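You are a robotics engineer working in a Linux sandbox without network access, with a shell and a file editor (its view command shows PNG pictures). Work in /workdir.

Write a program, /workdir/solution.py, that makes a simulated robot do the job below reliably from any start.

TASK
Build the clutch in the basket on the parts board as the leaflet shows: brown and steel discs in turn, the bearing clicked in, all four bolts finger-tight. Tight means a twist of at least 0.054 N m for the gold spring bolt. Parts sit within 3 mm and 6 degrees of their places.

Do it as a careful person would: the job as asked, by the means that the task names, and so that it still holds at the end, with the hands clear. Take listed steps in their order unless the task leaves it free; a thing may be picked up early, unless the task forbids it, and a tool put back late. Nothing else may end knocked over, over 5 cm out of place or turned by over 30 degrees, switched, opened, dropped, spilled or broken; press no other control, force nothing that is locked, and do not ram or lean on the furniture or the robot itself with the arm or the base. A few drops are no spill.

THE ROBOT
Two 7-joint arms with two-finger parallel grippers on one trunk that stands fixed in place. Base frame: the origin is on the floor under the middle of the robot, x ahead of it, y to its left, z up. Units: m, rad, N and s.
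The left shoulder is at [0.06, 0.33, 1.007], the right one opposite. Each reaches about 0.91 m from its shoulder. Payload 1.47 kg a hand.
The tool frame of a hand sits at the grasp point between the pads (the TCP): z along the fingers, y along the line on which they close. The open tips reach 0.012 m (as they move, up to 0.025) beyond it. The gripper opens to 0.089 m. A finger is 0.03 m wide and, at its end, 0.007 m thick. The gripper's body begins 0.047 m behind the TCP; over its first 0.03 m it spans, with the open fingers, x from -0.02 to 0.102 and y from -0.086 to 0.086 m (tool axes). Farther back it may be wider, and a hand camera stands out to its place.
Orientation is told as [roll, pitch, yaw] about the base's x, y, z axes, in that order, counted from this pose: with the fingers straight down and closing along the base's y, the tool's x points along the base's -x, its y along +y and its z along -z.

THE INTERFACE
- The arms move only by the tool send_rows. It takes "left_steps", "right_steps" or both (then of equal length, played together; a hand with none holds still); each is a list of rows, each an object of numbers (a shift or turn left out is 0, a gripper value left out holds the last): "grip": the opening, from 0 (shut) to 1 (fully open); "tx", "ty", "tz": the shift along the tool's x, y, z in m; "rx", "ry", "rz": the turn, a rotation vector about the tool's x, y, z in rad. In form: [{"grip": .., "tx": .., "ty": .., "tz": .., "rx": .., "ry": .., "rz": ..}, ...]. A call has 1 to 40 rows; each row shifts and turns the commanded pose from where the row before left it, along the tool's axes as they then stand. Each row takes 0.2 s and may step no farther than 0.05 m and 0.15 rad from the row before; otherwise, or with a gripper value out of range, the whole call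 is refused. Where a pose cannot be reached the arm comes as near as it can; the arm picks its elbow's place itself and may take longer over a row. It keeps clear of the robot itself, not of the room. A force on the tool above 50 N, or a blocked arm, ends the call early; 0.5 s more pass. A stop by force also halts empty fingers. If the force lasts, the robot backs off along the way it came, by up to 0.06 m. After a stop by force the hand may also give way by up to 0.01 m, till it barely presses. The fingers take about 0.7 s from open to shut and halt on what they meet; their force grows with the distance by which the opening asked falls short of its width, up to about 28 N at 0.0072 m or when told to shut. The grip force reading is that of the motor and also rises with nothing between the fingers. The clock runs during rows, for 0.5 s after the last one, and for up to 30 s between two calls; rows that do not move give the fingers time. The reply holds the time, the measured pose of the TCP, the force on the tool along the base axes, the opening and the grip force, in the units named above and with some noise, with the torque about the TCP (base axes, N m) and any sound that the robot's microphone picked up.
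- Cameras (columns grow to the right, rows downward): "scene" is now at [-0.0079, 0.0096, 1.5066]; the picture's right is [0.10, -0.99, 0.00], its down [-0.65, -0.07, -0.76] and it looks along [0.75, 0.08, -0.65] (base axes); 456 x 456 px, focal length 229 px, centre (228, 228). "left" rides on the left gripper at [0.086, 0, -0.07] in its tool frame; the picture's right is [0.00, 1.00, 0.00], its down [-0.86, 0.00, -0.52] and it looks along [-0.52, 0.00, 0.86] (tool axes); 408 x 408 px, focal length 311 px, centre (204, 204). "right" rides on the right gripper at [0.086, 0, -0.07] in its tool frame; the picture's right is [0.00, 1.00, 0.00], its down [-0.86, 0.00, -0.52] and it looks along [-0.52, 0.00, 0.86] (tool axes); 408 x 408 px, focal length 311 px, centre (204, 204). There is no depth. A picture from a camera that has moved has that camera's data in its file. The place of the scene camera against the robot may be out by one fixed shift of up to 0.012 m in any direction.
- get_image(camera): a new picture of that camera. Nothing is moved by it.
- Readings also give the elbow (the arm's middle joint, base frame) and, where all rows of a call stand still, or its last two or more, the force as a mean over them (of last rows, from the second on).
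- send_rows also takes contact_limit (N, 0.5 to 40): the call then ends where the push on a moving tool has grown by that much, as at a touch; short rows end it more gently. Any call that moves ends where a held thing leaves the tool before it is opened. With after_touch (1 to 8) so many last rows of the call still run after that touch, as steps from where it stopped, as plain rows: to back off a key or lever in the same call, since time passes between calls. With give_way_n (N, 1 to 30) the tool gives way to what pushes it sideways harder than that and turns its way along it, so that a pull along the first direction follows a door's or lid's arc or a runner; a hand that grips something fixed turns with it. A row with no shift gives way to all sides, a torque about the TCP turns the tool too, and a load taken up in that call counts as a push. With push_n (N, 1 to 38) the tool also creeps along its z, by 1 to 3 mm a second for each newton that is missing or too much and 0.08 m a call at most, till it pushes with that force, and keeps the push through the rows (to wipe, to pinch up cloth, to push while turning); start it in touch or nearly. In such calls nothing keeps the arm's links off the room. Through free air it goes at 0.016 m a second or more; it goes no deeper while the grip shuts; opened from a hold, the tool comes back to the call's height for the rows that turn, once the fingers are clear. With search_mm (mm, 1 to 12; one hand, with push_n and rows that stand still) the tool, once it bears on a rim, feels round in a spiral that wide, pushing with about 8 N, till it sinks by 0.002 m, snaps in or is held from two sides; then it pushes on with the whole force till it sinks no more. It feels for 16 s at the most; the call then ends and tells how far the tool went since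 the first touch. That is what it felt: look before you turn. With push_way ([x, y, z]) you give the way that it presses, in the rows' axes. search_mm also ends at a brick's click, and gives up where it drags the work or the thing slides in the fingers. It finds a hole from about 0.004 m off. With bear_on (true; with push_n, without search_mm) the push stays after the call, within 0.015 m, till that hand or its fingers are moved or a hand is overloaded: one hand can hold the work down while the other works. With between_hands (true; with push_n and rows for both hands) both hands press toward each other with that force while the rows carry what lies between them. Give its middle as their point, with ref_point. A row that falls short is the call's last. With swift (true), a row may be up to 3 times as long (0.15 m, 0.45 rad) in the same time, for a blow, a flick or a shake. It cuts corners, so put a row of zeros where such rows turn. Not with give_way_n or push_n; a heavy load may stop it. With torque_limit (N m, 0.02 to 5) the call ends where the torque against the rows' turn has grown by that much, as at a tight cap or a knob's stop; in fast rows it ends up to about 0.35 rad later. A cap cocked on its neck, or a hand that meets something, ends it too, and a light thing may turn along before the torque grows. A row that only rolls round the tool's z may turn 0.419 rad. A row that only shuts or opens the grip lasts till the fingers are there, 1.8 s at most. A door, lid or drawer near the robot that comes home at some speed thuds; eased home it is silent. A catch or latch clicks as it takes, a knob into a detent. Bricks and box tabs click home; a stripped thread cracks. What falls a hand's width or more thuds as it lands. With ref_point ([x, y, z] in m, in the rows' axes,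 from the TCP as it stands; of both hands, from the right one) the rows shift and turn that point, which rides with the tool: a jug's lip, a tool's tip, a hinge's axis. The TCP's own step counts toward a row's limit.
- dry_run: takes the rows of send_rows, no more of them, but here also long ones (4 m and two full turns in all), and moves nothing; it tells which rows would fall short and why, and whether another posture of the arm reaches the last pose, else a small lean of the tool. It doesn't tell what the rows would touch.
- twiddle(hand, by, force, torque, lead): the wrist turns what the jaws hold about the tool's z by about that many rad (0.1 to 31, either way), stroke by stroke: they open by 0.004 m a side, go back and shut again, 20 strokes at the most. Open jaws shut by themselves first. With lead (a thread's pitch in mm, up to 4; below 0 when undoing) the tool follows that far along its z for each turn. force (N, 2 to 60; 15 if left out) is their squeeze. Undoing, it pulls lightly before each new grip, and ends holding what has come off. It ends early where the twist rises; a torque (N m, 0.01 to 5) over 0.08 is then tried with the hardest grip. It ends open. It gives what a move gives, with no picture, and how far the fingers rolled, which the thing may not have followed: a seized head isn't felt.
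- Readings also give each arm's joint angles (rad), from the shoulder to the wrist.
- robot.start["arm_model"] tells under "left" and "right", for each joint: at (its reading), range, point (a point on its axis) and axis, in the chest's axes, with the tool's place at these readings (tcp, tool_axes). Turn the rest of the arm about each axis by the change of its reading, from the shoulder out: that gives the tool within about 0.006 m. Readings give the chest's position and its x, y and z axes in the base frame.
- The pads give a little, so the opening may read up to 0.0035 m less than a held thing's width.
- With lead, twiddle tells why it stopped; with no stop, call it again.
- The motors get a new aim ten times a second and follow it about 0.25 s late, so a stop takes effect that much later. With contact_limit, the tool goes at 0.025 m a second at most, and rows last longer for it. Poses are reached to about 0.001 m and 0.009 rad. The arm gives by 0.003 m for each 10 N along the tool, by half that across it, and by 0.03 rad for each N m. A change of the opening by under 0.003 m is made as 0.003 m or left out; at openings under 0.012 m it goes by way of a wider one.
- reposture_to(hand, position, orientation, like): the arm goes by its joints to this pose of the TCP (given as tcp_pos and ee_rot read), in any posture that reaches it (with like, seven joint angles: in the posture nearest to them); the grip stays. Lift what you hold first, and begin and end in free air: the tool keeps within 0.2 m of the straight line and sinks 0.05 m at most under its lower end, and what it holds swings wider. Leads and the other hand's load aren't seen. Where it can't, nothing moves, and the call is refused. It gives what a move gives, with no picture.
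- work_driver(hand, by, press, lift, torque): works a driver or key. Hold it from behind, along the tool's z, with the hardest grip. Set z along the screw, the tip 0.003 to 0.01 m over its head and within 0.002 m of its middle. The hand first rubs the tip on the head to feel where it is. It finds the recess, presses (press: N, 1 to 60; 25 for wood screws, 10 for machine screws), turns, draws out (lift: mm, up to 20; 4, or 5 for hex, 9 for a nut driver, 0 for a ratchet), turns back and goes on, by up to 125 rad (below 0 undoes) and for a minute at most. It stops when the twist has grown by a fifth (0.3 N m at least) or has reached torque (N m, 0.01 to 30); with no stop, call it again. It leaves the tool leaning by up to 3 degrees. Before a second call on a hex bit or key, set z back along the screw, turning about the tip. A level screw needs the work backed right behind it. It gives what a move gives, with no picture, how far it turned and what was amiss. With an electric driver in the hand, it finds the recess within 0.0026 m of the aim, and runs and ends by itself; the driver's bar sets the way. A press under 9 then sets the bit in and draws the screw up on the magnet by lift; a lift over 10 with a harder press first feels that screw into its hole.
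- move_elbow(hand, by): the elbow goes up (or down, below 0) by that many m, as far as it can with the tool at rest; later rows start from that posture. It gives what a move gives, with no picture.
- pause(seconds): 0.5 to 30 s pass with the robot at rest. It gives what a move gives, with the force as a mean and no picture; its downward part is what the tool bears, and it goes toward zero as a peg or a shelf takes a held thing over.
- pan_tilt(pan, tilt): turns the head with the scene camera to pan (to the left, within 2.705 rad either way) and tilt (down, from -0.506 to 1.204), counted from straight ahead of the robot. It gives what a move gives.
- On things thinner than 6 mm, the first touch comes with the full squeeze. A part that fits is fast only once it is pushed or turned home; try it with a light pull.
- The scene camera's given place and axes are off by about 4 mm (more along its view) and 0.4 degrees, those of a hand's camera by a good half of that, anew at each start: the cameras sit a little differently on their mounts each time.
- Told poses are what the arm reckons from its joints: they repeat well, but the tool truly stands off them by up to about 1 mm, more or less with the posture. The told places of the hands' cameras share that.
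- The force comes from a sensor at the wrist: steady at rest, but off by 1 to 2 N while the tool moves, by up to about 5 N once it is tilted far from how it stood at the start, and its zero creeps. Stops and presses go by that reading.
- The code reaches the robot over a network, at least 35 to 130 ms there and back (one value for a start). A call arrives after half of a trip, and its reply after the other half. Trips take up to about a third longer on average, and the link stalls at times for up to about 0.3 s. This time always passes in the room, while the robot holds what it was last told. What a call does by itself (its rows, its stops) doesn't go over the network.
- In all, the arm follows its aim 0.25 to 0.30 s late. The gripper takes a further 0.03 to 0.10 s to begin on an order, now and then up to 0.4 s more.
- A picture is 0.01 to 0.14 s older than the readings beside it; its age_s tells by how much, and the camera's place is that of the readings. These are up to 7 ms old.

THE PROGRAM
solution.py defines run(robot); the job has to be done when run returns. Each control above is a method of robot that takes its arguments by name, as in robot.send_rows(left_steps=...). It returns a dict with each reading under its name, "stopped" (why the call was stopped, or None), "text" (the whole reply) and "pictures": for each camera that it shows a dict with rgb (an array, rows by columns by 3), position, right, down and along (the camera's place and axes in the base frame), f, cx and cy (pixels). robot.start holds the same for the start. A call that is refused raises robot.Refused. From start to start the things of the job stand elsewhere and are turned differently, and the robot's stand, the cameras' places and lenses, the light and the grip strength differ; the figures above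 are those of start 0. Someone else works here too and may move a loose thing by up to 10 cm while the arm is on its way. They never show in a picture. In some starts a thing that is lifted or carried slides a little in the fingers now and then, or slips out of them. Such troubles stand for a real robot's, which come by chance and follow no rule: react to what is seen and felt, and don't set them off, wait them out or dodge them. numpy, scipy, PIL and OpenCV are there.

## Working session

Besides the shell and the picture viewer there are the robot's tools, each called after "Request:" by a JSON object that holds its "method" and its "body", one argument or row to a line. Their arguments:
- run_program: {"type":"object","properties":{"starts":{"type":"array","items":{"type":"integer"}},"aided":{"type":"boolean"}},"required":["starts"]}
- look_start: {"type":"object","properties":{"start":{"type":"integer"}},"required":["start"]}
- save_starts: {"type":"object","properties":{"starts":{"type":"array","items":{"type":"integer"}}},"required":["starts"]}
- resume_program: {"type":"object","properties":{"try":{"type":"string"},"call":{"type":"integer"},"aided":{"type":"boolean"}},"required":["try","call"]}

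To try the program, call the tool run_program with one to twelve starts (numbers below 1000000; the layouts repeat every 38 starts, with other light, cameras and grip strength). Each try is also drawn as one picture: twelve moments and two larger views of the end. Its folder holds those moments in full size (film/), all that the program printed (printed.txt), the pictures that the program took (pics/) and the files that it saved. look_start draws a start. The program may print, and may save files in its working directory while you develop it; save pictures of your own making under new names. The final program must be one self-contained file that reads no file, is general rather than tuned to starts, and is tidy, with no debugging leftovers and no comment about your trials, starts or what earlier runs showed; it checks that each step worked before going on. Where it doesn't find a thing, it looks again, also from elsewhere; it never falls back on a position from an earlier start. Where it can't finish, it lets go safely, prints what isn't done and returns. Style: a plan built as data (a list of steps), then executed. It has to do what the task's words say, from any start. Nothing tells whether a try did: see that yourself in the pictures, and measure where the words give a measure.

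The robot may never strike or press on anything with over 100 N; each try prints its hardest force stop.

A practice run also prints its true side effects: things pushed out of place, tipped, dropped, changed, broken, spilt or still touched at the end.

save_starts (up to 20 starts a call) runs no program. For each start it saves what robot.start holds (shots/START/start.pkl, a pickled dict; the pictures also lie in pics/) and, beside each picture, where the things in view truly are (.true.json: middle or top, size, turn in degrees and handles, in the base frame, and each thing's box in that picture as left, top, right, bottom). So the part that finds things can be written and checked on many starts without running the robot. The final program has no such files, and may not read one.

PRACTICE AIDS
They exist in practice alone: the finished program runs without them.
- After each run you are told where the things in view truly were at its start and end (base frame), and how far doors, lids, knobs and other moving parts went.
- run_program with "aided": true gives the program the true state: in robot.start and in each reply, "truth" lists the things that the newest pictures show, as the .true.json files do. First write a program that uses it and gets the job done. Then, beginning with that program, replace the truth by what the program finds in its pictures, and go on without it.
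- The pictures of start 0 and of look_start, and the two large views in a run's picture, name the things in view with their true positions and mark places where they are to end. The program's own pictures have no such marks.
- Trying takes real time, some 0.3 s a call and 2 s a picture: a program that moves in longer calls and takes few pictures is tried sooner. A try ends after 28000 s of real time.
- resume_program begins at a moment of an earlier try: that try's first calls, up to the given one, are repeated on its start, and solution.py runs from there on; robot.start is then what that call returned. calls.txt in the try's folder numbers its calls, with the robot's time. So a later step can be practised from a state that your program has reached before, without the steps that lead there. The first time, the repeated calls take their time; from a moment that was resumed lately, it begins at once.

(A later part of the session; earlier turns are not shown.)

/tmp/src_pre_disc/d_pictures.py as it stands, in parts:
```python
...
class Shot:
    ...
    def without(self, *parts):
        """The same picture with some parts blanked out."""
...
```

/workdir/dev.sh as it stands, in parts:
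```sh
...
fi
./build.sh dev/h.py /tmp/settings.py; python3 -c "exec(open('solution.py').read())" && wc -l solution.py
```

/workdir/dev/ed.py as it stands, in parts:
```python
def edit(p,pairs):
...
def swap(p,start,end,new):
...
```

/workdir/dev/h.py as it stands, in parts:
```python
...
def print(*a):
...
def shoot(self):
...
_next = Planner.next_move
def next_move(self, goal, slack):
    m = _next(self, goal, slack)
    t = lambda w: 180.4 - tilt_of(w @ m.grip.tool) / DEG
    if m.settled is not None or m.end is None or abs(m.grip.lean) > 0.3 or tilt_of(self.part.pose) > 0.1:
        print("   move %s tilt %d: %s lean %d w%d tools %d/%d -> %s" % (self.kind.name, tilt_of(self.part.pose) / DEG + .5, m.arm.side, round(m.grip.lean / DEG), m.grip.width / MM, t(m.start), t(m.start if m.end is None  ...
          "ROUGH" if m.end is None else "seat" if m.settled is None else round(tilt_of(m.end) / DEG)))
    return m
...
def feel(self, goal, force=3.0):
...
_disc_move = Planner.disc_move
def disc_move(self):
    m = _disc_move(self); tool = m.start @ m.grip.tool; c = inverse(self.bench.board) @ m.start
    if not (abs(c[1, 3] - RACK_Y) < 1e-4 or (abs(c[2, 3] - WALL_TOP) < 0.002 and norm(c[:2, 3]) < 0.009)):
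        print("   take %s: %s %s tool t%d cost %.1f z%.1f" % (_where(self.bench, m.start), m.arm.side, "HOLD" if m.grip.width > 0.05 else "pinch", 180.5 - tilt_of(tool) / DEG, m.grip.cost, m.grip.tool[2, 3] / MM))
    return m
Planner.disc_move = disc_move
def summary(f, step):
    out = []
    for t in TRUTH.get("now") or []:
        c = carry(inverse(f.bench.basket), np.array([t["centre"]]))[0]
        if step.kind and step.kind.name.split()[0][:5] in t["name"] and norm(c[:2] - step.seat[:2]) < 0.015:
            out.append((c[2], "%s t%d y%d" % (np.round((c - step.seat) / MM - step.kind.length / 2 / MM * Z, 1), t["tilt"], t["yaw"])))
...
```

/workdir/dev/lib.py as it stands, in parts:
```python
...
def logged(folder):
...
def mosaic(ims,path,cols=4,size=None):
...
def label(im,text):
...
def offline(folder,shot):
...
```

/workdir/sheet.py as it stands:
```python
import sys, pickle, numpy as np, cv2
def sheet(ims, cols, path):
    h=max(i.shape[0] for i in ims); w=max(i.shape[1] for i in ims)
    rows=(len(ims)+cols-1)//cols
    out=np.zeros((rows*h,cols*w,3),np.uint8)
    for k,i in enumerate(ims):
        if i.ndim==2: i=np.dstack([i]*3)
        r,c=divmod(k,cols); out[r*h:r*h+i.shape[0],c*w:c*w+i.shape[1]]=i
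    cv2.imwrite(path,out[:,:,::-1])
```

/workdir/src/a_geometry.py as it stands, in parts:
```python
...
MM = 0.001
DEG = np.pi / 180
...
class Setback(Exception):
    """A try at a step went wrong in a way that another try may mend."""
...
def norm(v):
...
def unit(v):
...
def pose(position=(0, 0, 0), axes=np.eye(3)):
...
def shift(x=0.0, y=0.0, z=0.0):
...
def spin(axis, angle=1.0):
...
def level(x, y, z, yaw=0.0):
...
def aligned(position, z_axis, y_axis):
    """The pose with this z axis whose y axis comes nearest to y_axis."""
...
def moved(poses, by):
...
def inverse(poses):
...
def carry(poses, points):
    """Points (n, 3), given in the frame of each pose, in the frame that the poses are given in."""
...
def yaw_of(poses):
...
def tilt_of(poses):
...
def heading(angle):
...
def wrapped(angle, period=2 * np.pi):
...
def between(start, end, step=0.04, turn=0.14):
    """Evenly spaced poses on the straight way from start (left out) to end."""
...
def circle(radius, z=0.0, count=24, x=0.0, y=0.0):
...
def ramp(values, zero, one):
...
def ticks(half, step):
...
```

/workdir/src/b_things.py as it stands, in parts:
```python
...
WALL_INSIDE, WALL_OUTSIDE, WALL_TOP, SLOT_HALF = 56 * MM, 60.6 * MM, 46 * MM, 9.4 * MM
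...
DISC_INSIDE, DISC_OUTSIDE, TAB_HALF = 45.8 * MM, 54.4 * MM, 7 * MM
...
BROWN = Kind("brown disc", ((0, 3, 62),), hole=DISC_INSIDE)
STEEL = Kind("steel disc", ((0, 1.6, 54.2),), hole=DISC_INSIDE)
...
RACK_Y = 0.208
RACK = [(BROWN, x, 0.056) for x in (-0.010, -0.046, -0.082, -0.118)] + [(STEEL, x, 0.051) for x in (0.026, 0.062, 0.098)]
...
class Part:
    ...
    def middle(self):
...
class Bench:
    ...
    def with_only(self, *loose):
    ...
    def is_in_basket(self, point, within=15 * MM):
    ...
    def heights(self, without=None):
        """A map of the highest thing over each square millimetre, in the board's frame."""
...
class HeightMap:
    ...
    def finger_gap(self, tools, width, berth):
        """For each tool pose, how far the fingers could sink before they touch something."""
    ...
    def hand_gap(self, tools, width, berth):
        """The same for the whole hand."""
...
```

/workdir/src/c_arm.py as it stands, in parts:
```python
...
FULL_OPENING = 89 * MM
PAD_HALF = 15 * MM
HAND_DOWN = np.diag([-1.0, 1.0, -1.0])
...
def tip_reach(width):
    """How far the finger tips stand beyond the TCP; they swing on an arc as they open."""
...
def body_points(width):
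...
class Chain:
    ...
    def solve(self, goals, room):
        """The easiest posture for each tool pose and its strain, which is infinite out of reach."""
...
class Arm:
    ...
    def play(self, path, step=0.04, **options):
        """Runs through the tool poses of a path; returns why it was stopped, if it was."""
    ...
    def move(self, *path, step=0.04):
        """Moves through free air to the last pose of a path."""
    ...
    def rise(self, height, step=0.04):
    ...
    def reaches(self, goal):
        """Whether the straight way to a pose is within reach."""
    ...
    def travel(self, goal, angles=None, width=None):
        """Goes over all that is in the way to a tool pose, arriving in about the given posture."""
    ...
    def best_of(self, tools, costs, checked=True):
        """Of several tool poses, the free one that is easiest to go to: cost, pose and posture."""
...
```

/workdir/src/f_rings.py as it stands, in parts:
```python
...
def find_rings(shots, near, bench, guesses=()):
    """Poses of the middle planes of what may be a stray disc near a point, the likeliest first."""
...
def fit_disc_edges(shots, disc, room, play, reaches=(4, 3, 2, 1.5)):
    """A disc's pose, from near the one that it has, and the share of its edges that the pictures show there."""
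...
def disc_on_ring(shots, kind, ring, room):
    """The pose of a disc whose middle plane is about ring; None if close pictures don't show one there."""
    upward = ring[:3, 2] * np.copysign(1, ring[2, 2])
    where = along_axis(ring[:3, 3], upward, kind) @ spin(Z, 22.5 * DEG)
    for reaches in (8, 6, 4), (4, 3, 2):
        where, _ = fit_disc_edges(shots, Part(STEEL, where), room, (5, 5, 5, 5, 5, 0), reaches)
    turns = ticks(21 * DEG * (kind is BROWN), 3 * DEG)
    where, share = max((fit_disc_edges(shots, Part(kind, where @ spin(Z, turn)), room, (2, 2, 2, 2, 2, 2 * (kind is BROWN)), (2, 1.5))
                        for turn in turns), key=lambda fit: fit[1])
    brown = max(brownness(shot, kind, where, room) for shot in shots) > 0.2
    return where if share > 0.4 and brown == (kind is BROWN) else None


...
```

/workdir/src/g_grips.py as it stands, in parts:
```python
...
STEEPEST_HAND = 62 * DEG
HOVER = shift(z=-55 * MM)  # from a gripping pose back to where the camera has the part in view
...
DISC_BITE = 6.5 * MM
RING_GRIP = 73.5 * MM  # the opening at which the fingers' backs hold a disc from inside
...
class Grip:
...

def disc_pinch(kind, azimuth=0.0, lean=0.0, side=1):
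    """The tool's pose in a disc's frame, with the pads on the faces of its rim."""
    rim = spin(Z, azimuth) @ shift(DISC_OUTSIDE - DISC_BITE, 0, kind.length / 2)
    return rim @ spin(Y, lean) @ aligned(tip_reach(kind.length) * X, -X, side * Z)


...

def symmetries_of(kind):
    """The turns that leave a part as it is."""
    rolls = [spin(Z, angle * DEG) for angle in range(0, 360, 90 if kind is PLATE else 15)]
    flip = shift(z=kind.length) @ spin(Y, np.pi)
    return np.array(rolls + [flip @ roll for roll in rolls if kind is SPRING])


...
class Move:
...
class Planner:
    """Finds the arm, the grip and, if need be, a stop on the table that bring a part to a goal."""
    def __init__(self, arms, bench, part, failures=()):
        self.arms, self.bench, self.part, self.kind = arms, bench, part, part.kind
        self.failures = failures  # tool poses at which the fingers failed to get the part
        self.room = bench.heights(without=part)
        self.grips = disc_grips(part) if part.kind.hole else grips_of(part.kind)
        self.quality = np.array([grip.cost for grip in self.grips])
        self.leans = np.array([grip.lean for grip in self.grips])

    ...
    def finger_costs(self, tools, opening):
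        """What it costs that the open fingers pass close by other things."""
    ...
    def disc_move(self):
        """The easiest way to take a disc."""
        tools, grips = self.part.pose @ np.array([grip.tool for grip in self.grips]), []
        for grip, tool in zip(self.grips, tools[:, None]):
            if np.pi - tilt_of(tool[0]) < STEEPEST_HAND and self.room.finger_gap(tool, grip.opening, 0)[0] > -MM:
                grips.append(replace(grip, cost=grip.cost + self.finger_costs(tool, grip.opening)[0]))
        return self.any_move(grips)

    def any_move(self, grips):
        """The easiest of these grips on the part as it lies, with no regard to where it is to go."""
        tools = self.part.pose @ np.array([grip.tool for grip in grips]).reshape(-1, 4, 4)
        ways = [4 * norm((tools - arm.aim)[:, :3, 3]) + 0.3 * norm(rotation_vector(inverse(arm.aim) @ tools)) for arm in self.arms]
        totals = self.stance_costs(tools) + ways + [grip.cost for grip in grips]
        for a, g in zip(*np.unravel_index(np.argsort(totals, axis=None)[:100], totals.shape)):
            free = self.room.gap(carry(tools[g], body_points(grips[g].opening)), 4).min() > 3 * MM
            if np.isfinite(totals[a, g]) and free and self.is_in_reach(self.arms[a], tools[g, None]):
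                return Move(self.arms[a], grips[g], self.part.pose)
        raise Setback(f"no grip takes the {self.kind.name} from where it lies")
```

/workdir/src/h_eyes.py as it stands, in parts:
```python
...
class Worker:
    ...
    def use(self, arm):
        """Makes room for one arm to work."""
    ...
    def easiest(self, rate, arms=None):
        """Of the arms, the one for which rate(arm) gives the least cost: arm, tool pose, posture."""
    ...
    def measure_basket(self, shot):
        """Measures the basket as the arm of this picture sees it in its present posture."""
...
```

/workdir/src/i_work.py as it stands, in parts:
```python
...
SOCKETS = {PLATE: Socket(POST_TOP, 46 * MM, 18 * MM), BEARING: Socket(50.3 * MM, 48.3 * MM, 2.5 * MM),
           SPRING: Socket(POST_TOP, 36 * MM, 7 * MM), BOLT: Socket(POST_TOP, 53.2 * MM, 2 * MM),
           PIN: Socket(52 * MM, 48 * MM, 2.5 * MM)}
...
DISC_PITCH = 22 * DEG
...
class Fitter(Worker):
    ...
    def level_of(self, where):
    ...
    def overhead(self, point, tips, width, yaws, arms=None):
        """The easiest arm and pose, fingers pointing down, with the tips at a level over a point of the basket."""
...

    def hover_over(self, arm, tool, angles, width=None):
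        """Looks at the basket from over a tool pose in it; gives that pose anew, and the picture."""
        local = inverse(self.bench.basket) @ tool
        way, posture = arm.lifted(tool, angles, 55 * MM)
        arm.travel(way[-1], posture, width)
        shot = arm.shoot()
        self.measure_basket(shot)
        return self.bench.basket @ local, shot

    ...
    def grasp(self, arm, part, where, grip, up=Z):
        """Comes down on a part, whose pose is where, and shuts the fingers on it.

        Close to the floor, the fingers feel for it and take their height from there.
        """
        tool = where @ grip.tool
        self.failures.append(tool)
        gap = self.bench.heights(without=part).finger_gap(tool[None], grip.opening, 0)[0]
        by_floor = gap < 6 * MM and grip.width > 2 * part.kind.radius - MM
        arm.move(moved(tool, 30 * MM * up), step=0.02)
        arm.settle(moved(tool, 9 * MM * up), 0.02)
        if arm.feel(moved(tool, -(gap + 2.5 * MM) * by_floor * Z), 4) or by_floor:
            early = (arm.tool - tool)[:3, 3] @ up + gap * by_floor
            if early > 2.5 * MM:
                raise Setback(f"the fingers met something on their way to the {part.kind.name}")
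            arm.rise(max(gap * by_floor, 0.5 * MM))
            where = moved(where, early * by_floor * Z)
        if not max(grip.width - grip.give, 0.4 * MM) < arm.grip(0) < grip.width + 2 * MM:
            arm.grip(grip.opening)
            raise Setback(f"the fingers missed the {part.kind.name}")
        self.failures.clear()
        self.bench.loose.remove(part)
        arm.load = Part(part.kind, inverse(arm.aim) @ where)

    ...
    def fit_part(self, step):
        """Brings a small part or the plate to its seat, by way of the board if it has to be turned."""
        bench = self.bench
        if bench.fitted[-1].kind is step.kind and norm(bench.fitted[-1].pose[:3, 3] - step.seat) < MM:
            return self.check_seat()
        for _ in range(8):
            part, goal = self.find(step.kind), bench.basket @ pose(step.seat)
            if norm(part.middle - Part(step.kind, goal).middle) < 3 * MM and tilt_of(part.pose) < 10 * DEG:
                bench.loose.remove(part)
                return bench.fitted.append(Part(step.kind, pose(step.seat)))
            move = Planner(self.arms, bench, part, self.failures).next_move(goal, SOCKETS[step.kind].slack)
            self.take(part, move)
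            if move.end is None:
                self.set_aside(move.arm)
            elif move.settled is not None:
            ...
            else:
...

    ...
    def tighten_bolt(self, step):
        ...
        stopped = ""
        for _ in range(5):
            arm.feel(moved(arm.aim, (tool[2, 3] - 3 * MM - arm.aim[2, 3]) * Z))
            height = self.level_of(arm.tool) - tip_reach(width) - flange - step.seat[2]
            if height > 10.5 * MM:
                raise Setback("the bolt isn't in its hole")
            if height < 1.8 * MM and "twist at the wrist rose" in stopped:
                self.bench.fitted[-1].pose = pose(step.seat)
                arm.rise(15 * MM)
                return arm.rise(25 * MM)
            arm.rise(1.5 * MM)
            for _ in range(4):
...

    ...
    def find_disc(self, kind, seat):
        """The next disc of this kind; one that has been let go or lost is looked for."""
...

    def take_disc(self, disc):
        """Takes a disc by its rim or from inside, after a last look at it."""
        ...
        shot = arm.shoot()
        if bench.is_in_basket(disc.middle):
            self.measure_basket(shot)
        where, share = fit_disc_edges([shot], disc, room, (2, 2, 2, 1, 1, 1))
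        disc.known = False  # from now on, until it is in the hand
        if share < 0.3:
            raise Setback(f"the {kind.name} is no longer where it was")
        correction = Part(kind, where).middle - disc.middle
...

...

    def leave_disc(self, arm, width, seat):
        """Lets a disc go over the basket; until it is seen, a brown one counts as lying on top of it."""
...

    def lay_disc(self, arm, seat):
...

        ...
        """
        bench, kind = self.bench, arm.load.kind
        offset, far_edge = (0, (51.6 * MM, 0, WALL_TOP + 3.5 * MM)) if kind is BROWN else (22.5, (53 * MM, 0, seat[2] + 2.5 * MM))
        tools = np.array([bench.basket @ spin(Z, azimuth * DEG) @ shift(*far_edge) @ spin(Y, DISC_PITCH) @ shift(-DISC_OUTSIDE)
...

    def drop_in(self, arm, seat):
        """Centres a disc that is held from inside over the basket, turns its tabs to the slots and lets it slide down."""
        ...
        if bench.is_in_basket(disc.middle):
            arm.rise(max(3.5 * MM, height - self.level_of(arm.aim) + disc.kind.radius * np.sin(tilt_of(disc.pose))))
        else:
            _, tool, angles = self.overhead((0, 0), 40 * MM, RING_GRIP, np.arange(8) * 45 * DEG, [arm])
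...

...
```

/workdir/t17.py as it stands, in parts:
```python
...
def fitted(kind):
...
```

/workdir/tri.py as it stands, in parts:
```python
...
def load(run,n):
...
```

```bash
cd /workdir && tail -n 40 runs/035*/log.txt | cut -c1-170 | grep -v "forced drop\|finding the"
```

```text
==> runs/035_start0/log.txt <==
  drop at row 17
   found brown disc [0, 101, 35] t14 after 5 shots (from #17) err 0.7 true t13
   take [0, 101, 35] t14: left HOLD tool t14 cost 4.0 z19.1
1 brown disc 1  c141 t209  -102.6 g2.6 -32.6 g80.5 -40.0 | [ 0.4 -0.6 -0.2] t0 y-135
  drop at row 8
   found steel disc [46, 69, 25] t29 after 5 shots (from #27) err 0.6 true t29
steel disc 1: no grip takes the steel disc from where it lies
steel disc 1: no grip takes the steel disc from where it lies
2 steel disc 1 FAILED c188 t278  -97.4 g1.7 | 

==> runs/035_start12/log.txt <==
  drop at row 10
   found brown disc [-24, 110, 52] t46 after 5 shots (from #17) err 1.4 true t45
   take [-24, 110, 52] t46: left pinch tool t50 cost 2.2 z1.5
1 brown disc 1  c163 t245  -103.0 g2.9 -74.5 g2.9 -72.3 -40.2 g80.3 -39.9 | [-0.6  0.8  0.3] t180 y-90
  drop at row 20
   found steel disc [138, 16, -2] t11 after 5 shots (from #28) err 0.8 true t11
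steel disc 1: no grip takes the steel disc from where it lies
steel disc 1: no grip takes the steel disc from where it lies
2 steel disc 1 FAILED c207 t322  -97.3 g1.4 | 

==> runs/035_start16/log.txt <==
  drop at row 5
   found brown disc [-10, 207, 59] t90 after 5 shots (from #17) err 0.7 true t90
   take [-10, 207, 59] t90: left pinch tool t19 cost 1.2 z1.5
1 brown disc 1  c169 t250  -102.0 g2.9 -100.9 g2.9 -70.9 -39.6 g80.8 -39.9 | [-1.   0.4 -0.7] t0 y135
  drop at row 5
   found steel disc [47, 180, 69] t66 after 5 shots (from #28) err 0.5 true t66
   take [47, 180, 69] t66: left pinch tool t16 cost 5.2 z4.0
2 steel disc 1  c234 t364  -96.5 g1.6 -109.9 g2.0 -46.5 | [ 0.1 -0.3  0.4] t0 y162
  drop at row 20
   found brown disc [-8, 93, 25] t31 after 5 shots (from #37) err 1.0 true t28
   take [-8, 93, 25] t31: left HOLD tool t31 cost 0.0 z14.5
brown disc 2: the fingers don't get into the brown disc
   found brown disc [-8, 94, 26] t28 after 5 shots (from #43) err 1.0 true t28
   take [-8, 94, 26] t28: left HOLD tool t28 cost 1.8 z14.5
3 brown disc 2  c336 t513  -102.2 g2.9 T17.3 T18.0 g81.5 -39.7 | [ 0.1  0.5 -0. ] t0 y-135
  drop at row 17
   found steel disc [117, 84, -1] t2 after 5 shots (from #53) err 1.0 true t2
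   take [117, 84, -1] t2: left HOLD tool t2 cost 4.4 z16.9
steel disc 2: the fingers missed the steel disc
   found steel disc [117, 84, -1] t2 after 5 shots (from #60) err 1.3 true t2
   take [117, 84, -1] t2: left HOLD tool t2 cost 5.0 z18.4
steel disc 2: the fingers missed the steel disc
4 steel disc 2 FAILED c430 t648  -96.9 g1.6 --3.1 g79.9 --1.8 g79.9 | [ 0.1 -0.5 -4.3] t0 y162

==> runs/035_start2/log.txt <==
  drop at row 6
   found brown disc [-9, 209, 56] t89 after 5 shots (from #17) err 0.6 true t90
   take [-9, 209, 56] t89: left pinch tool t1 cost 0.0 z1.5
1 brown disc 1  c169 t274  -102.2 g2.8 -102.2 g2.8 -71.1 -40.2 g81.6 -40.6 | [ 0.1 -0.4 -0.2] t0 y-135
  drop at row 8
   found steel disc [90, 91, -1] t1 after 5 shots (from #28) err 0.9 true t1
   take [90, 91, -1] t1: left HOLD tool t1 cost 5.4 z18.4
steel disc 1: the fingers missed the steel disc
   found steel disc [91, 91, 0] t1 after 5 shots (from #35) err 0.7 true t1
   take [91, 91, 0] t1: left HOLD tool t1 cost 5.1 z18.4
steel disc 1: the fingers missed the steel disc
2 steel disc 1 FAILED c261 t423  -97.3 g1.5 --1.4 g80.8 --1.3 g80.8 | 

==> runs/035_start20/log.txt <==
  drop at row 17
   found brown disc [-5, 96, 36] t14 after 5 shots (from #17) err 0.4 true t13
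   take [-5, 96, 36] t14: left HOLD tool t14 cost 1.4 z16.1
1 brown disc 1  c145 t237  -102.1 g2.9 -30.4 g80.9 -40.0 | [-0.2  0.1  0.7] t0 y-90
  drop at row 14
   found steel disc [91, 89, 1] t1 after 5 shots (from #27) err 0.9 true t1
   take [91, 89, 1] t1: left HOLD tool t1 cost 4.2 z16.9
steel disc 1: the fingers missed the steel disc
   found steel disc [91, 89, 0] t1 after 5 shots (from #34) err 0.5 true t1
   take [91, 89, 0] t1: left HOLD tool t1 cost 3.9 z16.9
steel disc 1: the fingers missed the steel disc
2 steel disc 1 FAILED c238 t388  -98.6 g1.7 --0.3 g80.9 --0.8 g79.9 | 

==> runs/035_start3/log.txt <==
  drop at row 20
   found brown disc [27, 84, 24] t26 after 5 shots (from #17) err 0.7 true t26
   take [27, 84, 24] t26: left pinch tool t61 cost 12.9 z5.8
brown disc 1: the fingers met something on their way to the brown disc
   found brown disc [44, 87, 23] t26 after 5 shots (from #23) err 0.7 true t25
brown disc 1: no grip takes the brown disc from where it lies
brown disc 1: no grip takes the brown disc from where it lies
1 brown disc 1 FAILED c158 t264  -102.6 g2.7 T31.8 | 
```

```bash
cd /workdir && grep -l "disc.*left the tool" runs/*/printed.txt runs/*/log.txt; python3 - <<'E'
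exec(open('/workdir/dev/lib.py').read())
import subprocess
for f in subprocess.getoutput('grep -l "disc.*left the tool" runs/03[01]*/printed.txt runs/02[6-9]*/printed.txt').split():
    try: S=logged(f.split('/')[1])
    except Exception as e: print(f,'no data'); continue
    s=S[-1]; T={}
    for s in S[-3:]:
      for t in s.e['truth'] or []:
        if 'disc' in t['name']:
            c=carry(inverse(s.bench.board),np.array([t['centre']]))[0]/MM
            if norm(c[:2])>4 and not(abs(c[1]-208)<3 and t['tilt']>87 and c[2]>48): T[tuple(np.round(c/5))]=(t['name'][:5],np.round(c).tolist(),t['tilt'])
    print(f,list(T.values()))
E
```

```text
runs/026_start10/printed.txt
runs/026_start2/printed.txt
runs/028_start20/printed.txt
runs/031_start1150/printed.txt
runs/031_start1150/printed.txt []
runs/026_start10/printed.txt [('brown', [-5.0, -4.0, 46.0], 0), ('brown', [-2.0, -5.0, 46.0], 0)]
runs/026_start2/printed.txt [('brown', [-3.0, -5.0, 50.0], 2), ('brown', [0.0, -12.0, 46.0], 9), ('steel', [0.0, 5.0, 48.0], 2), ('brown', [0.0, -13.0, 46.0], 3)]
runs/028_start20/printed.txt [('steel', [-47.0, -46.0, 33.0], 7), ('brown', [-4.0, -5.0, 47.0], 0), ('brown', [21.0, 209.0, 24.0], 0)]
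```

```bash
cd /workdir && python3 - <<'E'
exec(open('/workdir/dev/lib.py').read())
ims=[]
for f,i in ('035_start0',27),('035_start12',28),('035_start3',17),('035_start2',28),('035_start16',53),('035_start16',37):
    S=logged(f); ims.append(label(np.uint8(S[i].rgb),f[4:]+' #%d'%i)); b=S[i].bench; print(f,np.round((inverse(b.board)@b.leaflet)[:2,3]/MM),round(yaw_of(inverse(b.board)@b.leaflet)/DEG))
mosaic(ims,'/tmp/v.png',3)
E
```

```text
035_start0 [237.  -2.] -6
035_start12 [202. -60.] 4
035_start3 [212.   0.] -8
035_start2 [212.  18.] -8
035_start16 [227.   7.] -16
035_start16 [227.   7.] -16
```

View /tmp/v.png

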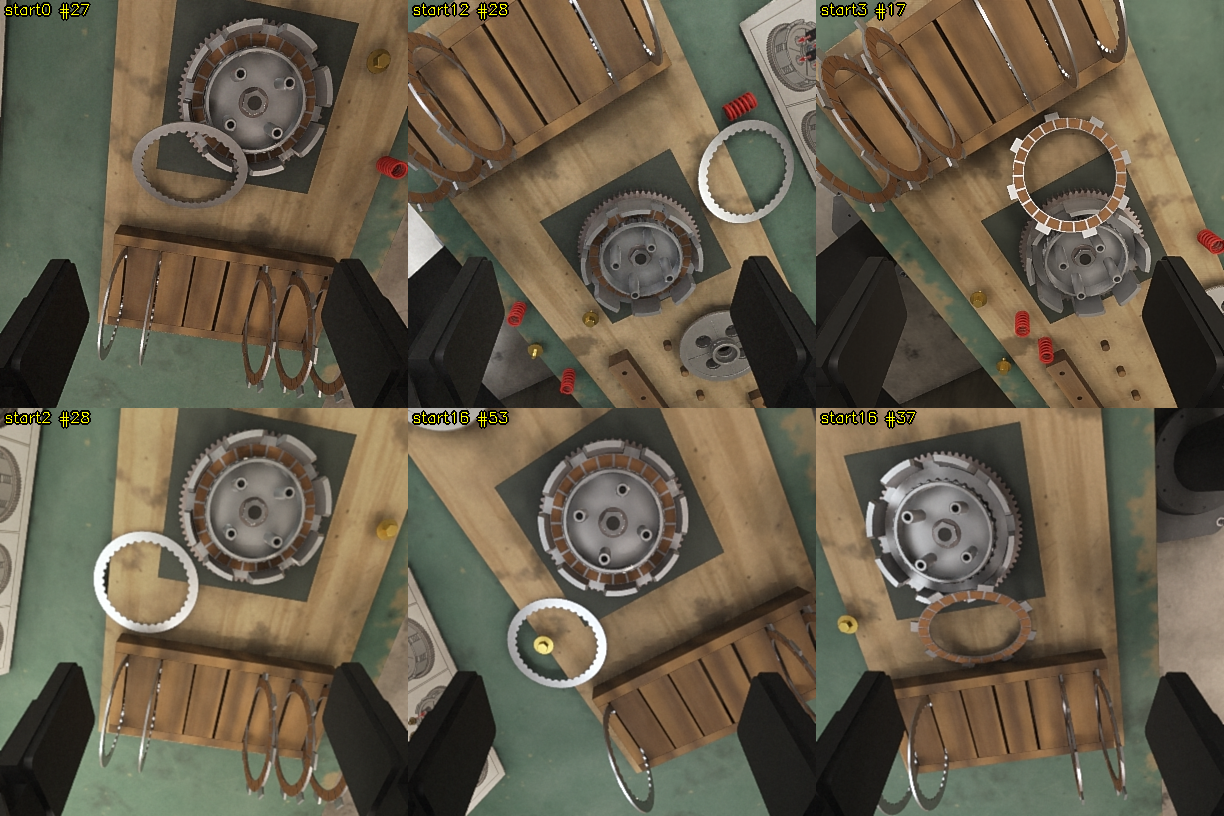

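```bash
cd /workdir && cat > /tmp/e2.py <<'E'
exec(open('/workdir/dev/ed.py').read())
swap('src/g_grips.py', "def disc_pinch(kind", "def symmetries_of(kind):", '''def face_pinch(kind, azimuth=0.0, lean=0.0, side=1):
    """The tool's pose in a disc's frame, with the pads on the faces of its rim."""
    rim = spin(Z, azimuth) @ shift(DISC_OUTSIDE - DISC_BITE, 0, kind.length / 2)
    return rim @ spin(Y, lean) @ aligned(tip_reach(kind.length) * X, -X, side * Z)


def disc_grips(disc, on_basket):
    """The ways to take a disc: by its faces near its top, across the width of its ring, or from inside."""
    kind, uphill = disc.kind, np.arctan2(disc.pose[2, 1], disc.pose[2, 0])
    grips = [Grip(face_pinch(kind, azimuth, lean, side), kind.length, kind.opening,
                  cost=40 * abs(lean) + 10 * wrapped(azimuth - uphill) ** 2)
             for azimuth, lean, side in itertools.product(np.arange(22.5, 360, 45) * DEG, ticks(17.5, 2.5) * DEG, (-1, 1))]
    inner = np.sqrt(DISC_INSIDE ** 2 - PAD_HALF ** 2)
    width, azimuths = kind.radius - inner, np.arange(0, 360, 45 if kind is BROWN else 22.5) * DEG
    for azimuth, lean, depth, side in itertools.product(azimuths, ticks(30, 15) * DEG, np.array([1, 3, 5, 8, 11]) * MM, (-1, 1)):
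        bite = depth + kind.length / 2 - PAD_HALF * np.tan(abs(lean))
        if bite > 2 * MM:
            band = spin(Z, azimuth) @ shift(inner + width / 2, 0, kind.length / 2) @ spin(X, lean)
            grips.append(Grip(band @ aligned((tip_reach(width) - depth) * Z, -Z, side * X), width, width + 8 * MM,
                              cost=3 + 3 * ramp(bite, 5.5 * MM, 2 * MM) + depth / (6 * MM)))
    holds = itertools.product(np.arange(0, 360, 22.5) * DEG, (4.6, 3), (64, 67, 70)) if on_basket else ()
    return grips + [Grip(level(0, 0, kind.length / 2 + tip_reach(RING_GRIP) - depth * MM, yaw) @ pose(axes=HAND_DOWN),
                         RING_GRIP, opening * MM, cost=4.6 - depth + ((opening - 64) / 6) ** 2) for yaw, depth, opening in holds]


''')
edit('src/g_grips.py', [
("disc_grips(part) if part.kind.hole", "disc_grips(part, bench.is_in_basket(part.middle)) if part.kind.hole"),
("""        \"\"\"The easiest way to take a disc.\"\"\"
        tools, grips = self.part.pose @ np.array([grip.tool for grip in self.grips]), []
        for grip, tool in zip(self.grips, tools[:, None]):
            if np.pi - tilt_of(tool[0]) < STEEPEST_HAND and self.room.finger_gap(tool, grip.opening, 0)[0] > -MM:
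                grips.append(replace(grip, cost=grip.cost + self.finger_costs(tool, grip.opening)[0]))
        return self.any_move(grips)
""", """        \"\"\"The easiest way to take a disc; None if there is none.\"\"\"
        tools, costs = self.part.pose @ np.array([grip.tool for grip in self.grips]), np.full(len(self.grips), np.inf)
        openings = np.array([grip.opening for grip in self.grips])
        for opening in set(openings):
            which = np.flatnonzero((openings == opening) & (np.pi - tilt_of(tools) < STEEPEST_HAND))
            which = which[self.room.finger_gap(tools[which], opening, 0) > 0.2 * MM]
            costs[which] = self.quality[which] + self.finger_costs(tools[which], opening)
        return self.any_move([replace(grip, cost=cost) for grip, cost in zip(self.grips, costs) if np.isfinite(cost)])

    def disc_slide(self):
        \"\"\"The shortest free slide after which a flat disc can be taken, as a vector; None if there is none.\"\"\"
        disc, others = self.part, [part for part in self.bench.loose if part is not self.part]
        ring = carry(disc.pose, np.vstack([circle(radius, count=64) for radius in (DISC_INSIDE - 2 * MM, disc.kind.radius + 2 * MM)]))
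        ways = heading(yaw_of(self.bench.board) + np.arange(12) * 30 * DEG) if tilt_of(disc.pose) < 6 * DEG else ()
        for length, way in itertools.product(np.arange(10, 160, 10) * MM, ways):
            free = self.room.gap(ring + np.linspace(0, length + 5 * MM, 30)[:, None, None] * way).min() > self.room.gap(ring).min() - MM
            if free and self.room.gap(disc.middle + length * way, -20) < 8 * MM:
                slid = Part(disc.kind, moved(disc.pose, length * way))
                if Planner(self.arms, self.bench.with_only(slid, *others), slid).disc_move():
                    return (length + 5 * MM) * way
        return None
"""),
("""                return Move(self.arms[a], grips[g], self.part.pose)
        raise Setback(f"no grip takes the {self.kind.name} from where it lies")
""", """                return Move(self.arms[a], grips[g], self.part.pose)
        return None
"""),
("""with no regard to where it is to go.\"\"\"
        tools = self.part.pose @ np.array([grip.tool for grip in grips]).reshape(-1, 4, 4)
""", """with no regard to where it is to go; else None.\"\"\"
        if not grips:
            return None
        tools = self.part.pose @ np.array([grip.tool for grip in grips])
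"""),
])
edit('src/f_rings.py', [("""    brown = max(""", """    if tilt_of(where) < 45 * DEG:
        gap = room.gap(carry(where, circle(DISC_OUTSIDE - 2 * MM, count=96))).min()
        where = moved(where, -gap * Z) if abs(gap) < 2.5 * MM else where
    brown = max(""")])
edit('src/i_work.py', [
("by_floor = gap < 6 * MM and grip.width > 2 * part.kind.radius - MM", "by_floor = gap < 6 * MM and (part.kind.hole > 0 or grip.width > 2 * part.kind.radius - MM)"),
("""next_move(goal, SOCKETS[step.kind].slack)
""", """next_move(goal, SOCKETS[step.kind].slack)
            if not move:
                raise Setback(f"no grip takes the {step.kind.name} from where it lies")
"""),
])
swap('src/i_work.py', "    def take_disc(self, disc):", "    def leave_disc(", '''    def slide_disc(self, disc, by):
        """Draws a flat disc along under the shut finger tips."""
        room = self.bench.heights(without=disc)
        tools = np.array([disc.pose @ spin(Z, azimuth) @ shift(50 * MM, 0, disc.kind.length) @ aligned(tip_reach(0) * Z, -Z, side * X)
                          for azimuth in np.arange(0, 360, 30) * DEG for side in (-1, 1)])
        costs = np.zeros(len(tools))
        for ends in tools, moved(tools, by):
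            borne = room.gap((ends @ shift(z=tip_reach(0)))[:, :3, 3], -6) < 6 * MM
            costs += np.where(borne & (room.hand_gap(ends, 0, 4) > 0.5 * MM), 0, np.inf)
        arm, hover, angles = self.easiest(lambda arm: arm.best_of(moved(tools, 25 * MM * Z), costs, checked=False))
        arm.travel(hover, angles, 0)
        disc.known = False
        arm.feel(moved(hover, -28 * MM * Z))
        arm.play([moved(arm.aim, by)], 4 * MM, push_n=5)
        arm.aim, disc.pose = arm.tool, moved(disc.pose, by)
        arm.rise(25 * MM, 0.01)

    def take_disc(self, disc, move):
        """Takes a disc, after a last look at it."""
        bench, kind, grip = self.bench, disc.kind, move.grip
        arm, room = self.use(move.arm), bench.heights(without=disc)
        hover = disc.pose @ grip.tool @ shift(z=-40 * MM)
        if grip.width == kind.length:
            (angles,), _ = arm.chain.solve(hover[None], room)
            arm.travel(hover @ spin(Z, -np.sign(angles[6]) * 55 * DEG), width=grip.opening)
        else:
            arm.travel(disc.pose @ grip.tool @ HOVER, width=FULL_OPENING if grip.width == RING_GRIP else grip.opening)
        shot = arm.shoot()
        if bench.is_in_basket(disc.middle):
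            self.measure_basket(shot)
        where, share = fit_disc_edges([shot], disc, room, (2, 2, 2, 1, 1, 1))
        disc.known = False  # from now on, until it is in the hand
        if share < 0.3:
            raise Setback(f"the {kind.name} is no longer where it was")
        where = moved(disc.pose, Part(kind, where).middle - disc.middle)
        arm.move(where @ grip.tool @ shift(z=-40 * MM))
        if grip.width == kind.length:
            self.draw_disc(arm, disc, where, grip)
        elif grip.width == RING_GRIP:
            self.hold_ring(arm, disc, where, grip)
        else:
            self.grasp(arm, disc, where, grip)
            arm.rise(35 * MM, 0.01)

    def draw_disc(self, arm, disc, where, grip):
        """Pinches a disc's faces and draws it up in its own plane, and out of the rack toward the basket."""
        def uphill(normal):
            return unit(Z - normal[2] * normal)
        board = self.bench.board
        self.grasp(arm, disc, where, grip, uphill(where[:3, 2]))
        arm.load.pose = inverse(face_pinch(disc.kind, 22.5 * DEG))
        arm.move(moved(arm.aim, 33 * MM * uphill(arm.aim[:3, 1])), step=0.01)
        out = moved(arm.aim, 0.042 * Z - 0.13 * board[:3, 1])
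        if (inverse(board) @ where)[1, 3] > RACK_Y - 0.04 and arm.reaches(out):
            arm.move(out, step=0.02)

    def hold_ring(self, arm, disc, where, grip):
        """Puts the fingers into a disc and spreads them till their backs hold it."""
        tool = where @ grip.tool
        self.failures.append(tool)
        arm.grip(grip.opening)
        arm.move(tool @ shift(z=-22 * MM))
        if arm.feel(tool, 4) and norm((arm.tool - tool)[:3, 3]) > 3.5 * MM:
            raise Setback(f"the fingers don't get into the {disc.kind.name}")
        arm.grip(RING_GRIP + 7 * MM)
        self.failures.clear()
        self.bench.loose.remove(disc)
        arm.load = Part(disc.kind, inverse(arm.aim) @ where)

''')
swap('src/i_work.py', "        bench, kind = self.bench, arm.load.kind\n        offset, far_edge", "    def drop_in(", '''        bench, disc, room = self.bench, arm.load, self.bench.heights()
        by_faces, brown = arm.width < 6 * MM, disc.kind is BROWN
        opening = (14 * MM if brown else 9 * MM) if by_faces else arm.width + 8 * MM
        far_edge = shift(51.6 * MM, 0, WALL_TOP + 3.5 * MM) if brown else shift(53 * MM, 0, seat[2] + 2.5 * MM)
        slanted = far_edge @ spin(Y, 10 * DEG if brown and not by_faces else DISC_PITCH) @ shift(-DISC_OUTSIDE)
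        across = disc.middle - tip_reach(arm.width) * Z
        tools = np.array([bench.basket @ spin(Z, azimuth * DEG) @ slanted @ inverse(aligned(disc.middle, normal, np.cross(normal, across)))
                          for azimuth in np.arange(0 if brown and by_faces else 22.5, 360, 45)
                          for normal in (disc.pose[:3, 2], -disc.pose[:3, 2])])
        raised = np.maximum(0, 1.5 * MM - room.finger_gap(tools, opening, 1))
        tools = moved(tools, raised[:, None] * Z)
        costs = np.where(room.gap(carry(tools, body_points(opening)), 6).min(1) < 5 * MM, np.inf, raised / (3 * MM))
        _, hover, angles = self.easiest(lambda arm: arm.best_of(moved(tools, 35 * MM * Z), costs, checked=False), [arm])
        local, ahead = inverse(bench.basket) @ moved(hover, -35 * MM * Z), unit(hover[:3, :3] @ across * (1, 1, 0))
        arm.travel(hover, angles)
        shot = arm.shoot()
        self.measure_basket(shot.without(Part(disc.kind, arm.tool @ disc.pose)) if by_faces else shot)
        tool = bench.basket @ local
        for by in np.array([0, -2.5, 2, -5]) * MM:
            arm.move(moved(tool, 30 * MM * Z + by * ahead))
            if not arm.feel(moved(tool, by * ahead), 4) or (arm.tool - tool)[2, 3] < 4 * MM or brown:
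                break
        self.leave_disc(arm, opening, seat)
        if brown and by_faces:
            tips = arm.aim @ shift(z=tip_reach(opening))
            lowered = pose(bench.basket[:3, 3] - 46.3 * MM * ahead + 62 * MM * Z, (spin(np.cross(Z, ahead), 20 * DEG) @ tips)[:3, :3])
            arm.move(*between(tips, lowered, 4 * MM) @ shift(z=-tip_reach(opening)))
        arm.move(arm.aim @ shift(z=-20 * MM), step=3 * MM)

''')
edit('src/i_work.py', [
("""        if bench.is_in_basket(disc.middle):
            arm.rise(max(3.5 * MM, height - self.level_of(arm.aim) + disc.kind.radius * np.sin(tilt_of(disc.pose))))
        else:
            _, tool, angles = self.overhead((0, 0), 40 * MM, RING_GRIP, np.arange(8) * 45 * DEG, [arm])
            self.hover_over(arm, tool, angles)
""", """        arm.rise(max(3.5 * MM, height - self.level_of(arm.aim) + disc.kind.radius * np.sin(tilt_of(disc.pose))))
"""),
("def hover_over(self, arm, tool, angles, width=None):", "def hover_over(self, arm, tool, angles, width):"),
("""        for _ in range(5):
            if not self.active.load:
                disc = self.find_disc(step.kind, step.seat)
                if norm(disc.middle - carry(bench.basket, seated.middle[None])[0]) < 2.5 * MM:
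                    bench.loose.remove(disc)
                    return bench.fitted.append(seated)
                self.take_disc(disc)
            place = self.drop_in if self.active.width > RING_GRIP / 2 else self.lay_disc
            place(self.active, step.seat)
""", """        for _ in range(9):
            if self.active.load:
                place = self.drop_in if self.active.width > RING_GRIP / 2 else self.lay_disc
                place(self.active, step.seat)
            disc = self.find_disc(step.kind, step.seat)
            if norm(disc.middle - carry(bench.basket, seated.middle[None])[0]) < 2.5 * MM:
                bench.loose.remove(disc)
                return bench.fitted.append(seated)
            planner = Planner(self.arms, bench, disc, self.failures)
            if move := planner.disc_move():
                self.take_disc(disc, move)
            elif (slide := planner.disc_slide()) is not None:
                self.slide_disc(disc, slide)
            else:
                disc.known = False
                raise Setback(f"no grip takes the {step.kind.name} from where it lies")
"""),
])
edit('dev/h.py', [
("    m = _disc_move(self); tool", "    m = _disc_move(self)\n    if not m or _inspect.stack()[1].function == 'disc_slide': return m\n    tool"),
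("\"HOLD\" if m.grip.width > 0.05 else \"pinch\"", "\"HOLD\" if m.grip.width > 0.05 else \"EDGE\" if m.grip.width > 0.006 else \"pinch\""),
("    m = _next(self, goal, slack)\n", "    m = _next(self, goal, slack)\n    if not m: return m\n"),
("Planner.disc_move = disc_move\n", "Planner.disc_move = disc_move\n_slide = Planner.disc_slide\ndef disc_slide(self):\n    v = _slide(self); print('   slide', None if v is None else np.round(self.bench.board[:3, :3].T @ v / MM)); return v\nPlanner.disc_slide = disc_slide\n"),
])
E
python3 /tmp/e2.py && cat > dev/p3.py <<'E'
# plans the pick-up of the dropped discs of a run, from the true poses
exec(open('/workdir/dev/lib.py').read())
for f in sorted(glob.glob('/workdir/runs/035_start*')):
    f=f.split('/')[-1]; S=logged(f); seen=set()
    for i,s in enumerate(S):
        if s.e['tag']=='look<search_disc' and (i+1==len(S) or S[i+1].e['tag']!='look<search_disc') or (s.e['tag']=='look<search_disc' and i>4 and all(x.e['tag']=='look<search_disc' for x in S[i-4:i+1]) and S[i-5].e['tag']!='look<search_disc'):
            if s.e['step'] in seen: continue
            seen.add(s.e['step']); b=s.bench; kind=BROWN if 'brown' in s.e['step'] else STEEL
            disc=next(p for p in b.loose if p.kind is kind); disc.known=False
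            rings=find_rings(S[i-4:i-1],np.array([*disc.middle[:2],b.board[2,3]+.03]),b,[b.board@shift(x,RACK_Y,h)@spin(Y,90*DEG) for k,x,h in RACK if k is kind])
            w=disc_on_ring(S[i-1:i+1],kind,rings[0],b.heights(without=disc))
            if w is None: print(f,s.e['step'],'none'); continue
            disc.pose=w; W=offline(f,s)
            for a in W.arms: a.aim=s.e['tool']
            t=time.time(); P=Planner(W.arms,b,disc); m=P.disc_move(); c=inverse(b.board)@w
            print(f,s.e['step'],np.round(c[:3,3]/MM),round(tilt_of(c)/DEG),end=' ')
            if m: print(m.arm.side,'w%.1f tool t%d cost %.1f z%.1f'%(m.grip.width/MM,180-tilt_of(w@m.grip.tool)/DEG,m.grip.cost,m.grip.tool[2,3]/MM),'%.1fs'%(time.time()-t))
            else: v=P.disc_slide(); print('slide',None if v is None else np.round(b.board[:3,:3].T@v/MM),'%.1fs'%(time.time()-t))
E
python3 dev/p3.py
```

```text
035_start0 brown disc 1 [  0. 101.  36.] 14 left w18.7 tool t13 cost 3.8 z21.6 0.1s
035_start0 steel disc 1 [46. 69. 25.] 29 left w10.9 tool t28 cost 3.8 z20.8 0.1s
035_start12 brown disc 1 [-24. 110.  52.] 46 left w3.0 tool t50 cost 2.2 z1.5 0.2s
035_start12 steel disc 1 [138.  16.  -4.] 11 left w10.9 tool t11 cost 4.7 z20.8 0.1s
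035_start16 brown disc 1 [-10. 207.  59.] 90 left w3.0 tool t19 cost 1.2 z1.5 0.1s
035_start16 steel disc 1 [ 47. 180.  69.] 66 left w1.6 tool t16 cost 5.2 z4.0 0.2s
035_start16 brown disc 2 [-8. 93. 25.] 31 left w18.7 tool t18 cost 4.3 z18.0 0.1s
035_start16 steel disc 2 [117.  84.  -1.] 2 left w10.9 tool t2 cost 3.8 z20.8 0.1s
035_start2 brown disc 1 [ -9. 209.  56.] 89 left w3.0 tool t0 cost 0.0 z1.5 0.1s
035_start2 steel disc 1 [90. 91. -1.] 1 slide [15. -0.  0.] 0.3s
035_start20 brown disc 1 [-5. 96. 35.] 14 left w18.7 tool t14 cost 3.8 z21.6 0.1s
035_start20 steel disc 1 [91. 89. -1.] 1 slide None 0.5s
035_start3 brown disc 1 [27. 84. 24.] 26 left w18.7 tool t14 cost 4.3 z18.0 0.1s
```

```bash
cd /workdir && python3 - <<'E'
exec(open('/workdir/dev/lib.py').read())
S=logged('035_start20'); s=S[31]; b=s.bench; disc=next(p for p in b.loose if p.kind is STEEL); disc.known=False
for p in b.loose: print(p.kind.name,np.round(carry(inverse(b.board),p.middle[None])[0]/MM))
print((inverse(b.board)@b.leaflet)[:3,3])
mosaic([np.uint8(S[i].rgb) for i in (30,31)],'/tmp/v.png',2)
E
```

```text
steel disc [14. 72.  1.]
brown disc [-46. 208.  56.]
brown disc [-82. 208.  56.]
brown disc [-118.  208.   56.]
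steel disc [ 62. 208.  51.]
steel disc [ 98. 208.  51.]
pressure plate [  67. -191.   10.]
bearing [ 155. -309.  -12.]
bearing [-67.  70.   2.]
spring [-143.  -47.   11.]
spring [-108. -367.   -2.]
spring [-137.   80.   11.]
spring [-106.  -53.   11.]
bolt [133. -43.   2.]
bolt [-92.  36.   9.]
bolt [ 127. -289.    8.]
bolt [-176. -133.   -5.]
lifter pin [   2. -311.    6.]
[ 0.2344 -0.0231 -0.014 ]
```

```bash
cd /workdir && python3 - <<'E'
exec(open('/workdir/dev/lib.py').read())
f='035_start20';S=logged(f); i=31; s=S[i]; b=s.bench; disc=next(p for p in b.loose if p.kind is STEEL); disc.known=False
rings=find_rings(S[i-4:i-1],np.array([*disc.middle[:2],b.board[2,3]+.03]),b)
disc.pose=disc_on_ring(S[i-1:i+1],STEEL,rings[0],b.heights(without=disc)); W=offline(f,s)
for a in W.arms: a.aim=s.e['tool']
print(inverse(b.board)@disc.pose); room=b.heights(without=disc)
ring = carry(disc.pose, np.vstack([circle(radius, count=64) for radius in (DISC_INSIDE - 2 * MM, disc.kind.radius + 2 * MM)]))
for L in 0,10,15,20:
    v=b.board[:3,0]*L*MM; slid=Part(STEEL,moved(disc.pose,v)); P=Planner(W.arms,b.with_only(slid,*b.loose[1:]),slid)
    T=slid.pose@np.array([g.tool for g in P.grips]); e=np.array([g.width>0.006 for g in P.grips])
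    print(L,room.gap(ring+v).min()/MM,P.room.finger_gap(T[e],0.0189,0).max()/MM,P.disc_move() is not None)
E
```

```text
[[ 0.9955 -0.093   0.0179  0.0908]
 [ 0.0927  0.9956  0.0167  0.089 ]
 [-0.0194 -0.015   0.9997 -0.0007]
 [ 0.      0.      0.      1.    ]]
0 -0.0819826889379982 -0.9493902578389113 False
10 -0.021864321962716815 6.325096604871461 False
15 0.027210956980661116 9.494486113636013 False
20 0.08837379099946308 9.866600746834763 False
```

```bash
cd /workdir && python3 - <<'E'
exec(open('/workdir/dev/ed.py').read())
swap('src/g_grips.py', "    width, azimuths = kind.radius - inner", "    holds = itertools", '''    width, azimuths = kind.radius - inner, np.arange(0, 360, 45 if kind is BROWN else 22.5) * DEG
    for azimuth, along, across, depth in itertools.product(azimuths, ticks(20, 20) * DEG, ticks(24, 12) * DEG, np.array([1, 4.5, 8.5]) * MM):
        bite = depth + kind.length / 2 - PAD_HALF * np.tan(abs(along)) - width / 2 * np.tan(abs(across))
        band = spin(Z, azimuth) @ shift(inner + width / 2, 0, kind.length / 2) @ spin(X, along) @ spin(Y, across)
        cost = 3 + 3 * ramp(bite, 5.5 * MM, 2 * MM) + depth / (6 * MM) + abs(across) / (5 * DEG)
        grips += [Grip(band @ aligned((tip_reach(width) - depth) * Z, -Z, side * X), width, width + 8 * MM, cost=cost)
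                  for side in (-1, 1) if bite > 2 * MM]
''')
edit('src/i_work.py', [("            self.grasp(arm, disc, where, grip)\n", "            self.grasp(arm, disc, where, grip, -arm.aim[:3, 2])\n")])
E
python3 dev/p3.py | cut -c5-; ./dev.sh "$(cat dev/x4.py)
LAST=4; SAME_SETBACKS=2; DISC_SEARCH=DISC_SEARCH[:1]; CHOICES=[7,8,9,10,12,14,17,20,24,28]"
```

```text
start0 brown disc 1 [  0. 101.  36.] 14 left w18.7 tool t13 cost 3.8 z22.1 0.2s
start0 steel disc 1 [46. 69. 25.] 29 left w10.9 tool t28 cost 3.9 z21.3 0.2s
start12 brown disc 1 [-24. 110.  52.] 46 left w3.0 tool t50 cost 2.2 z1.5 0.2s
start12 steel disc 1 [138.  16.  -4.] 11 left w10.9 tool t11 cost 4.8 z21.3 0.2s
start16 brown disc 1 [-10. 207.  59.] 90 left w3.0 tool t19 cost 1.2 z1.5 0.1s
start16 steel disc 1 [ 47. 180.  69.] 66 left w1.6 tool t16 cost 5.2 z4.0 0.3s
start16 brown disc 2 [-8. 93. 25.] 31 left w18.7 tool t15 cost 5.2 z17.1 0.2s
start16 steel disc 2 [117.  84.  -1.] 2 left w10.9 tool t2 cost 3.9 z21.3 0.2s
start2 brown disc 1 [ -9. 209.  56.] 89 left w3.0 tool t0 cost 0.0 z1.5 0.2s
start2 steel disc 1 [90. 91. -1.] 1 slide [15. -0.  0.] 0.4s
start20 brown disc 1 [-5. 96. 35.] 14 left w18.7 tool t14 cost 3.8 z22.1 0.2s
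start20 steel disc 1 [91. 89. -1.] 1 slide [ 22. -13.   0.] 0.8s
start3 brown disc 1 [27. 84. 24.] 26 left w18.7 tool t12 cost 5.2 z17.1 0.2s
2406 solution.py
```

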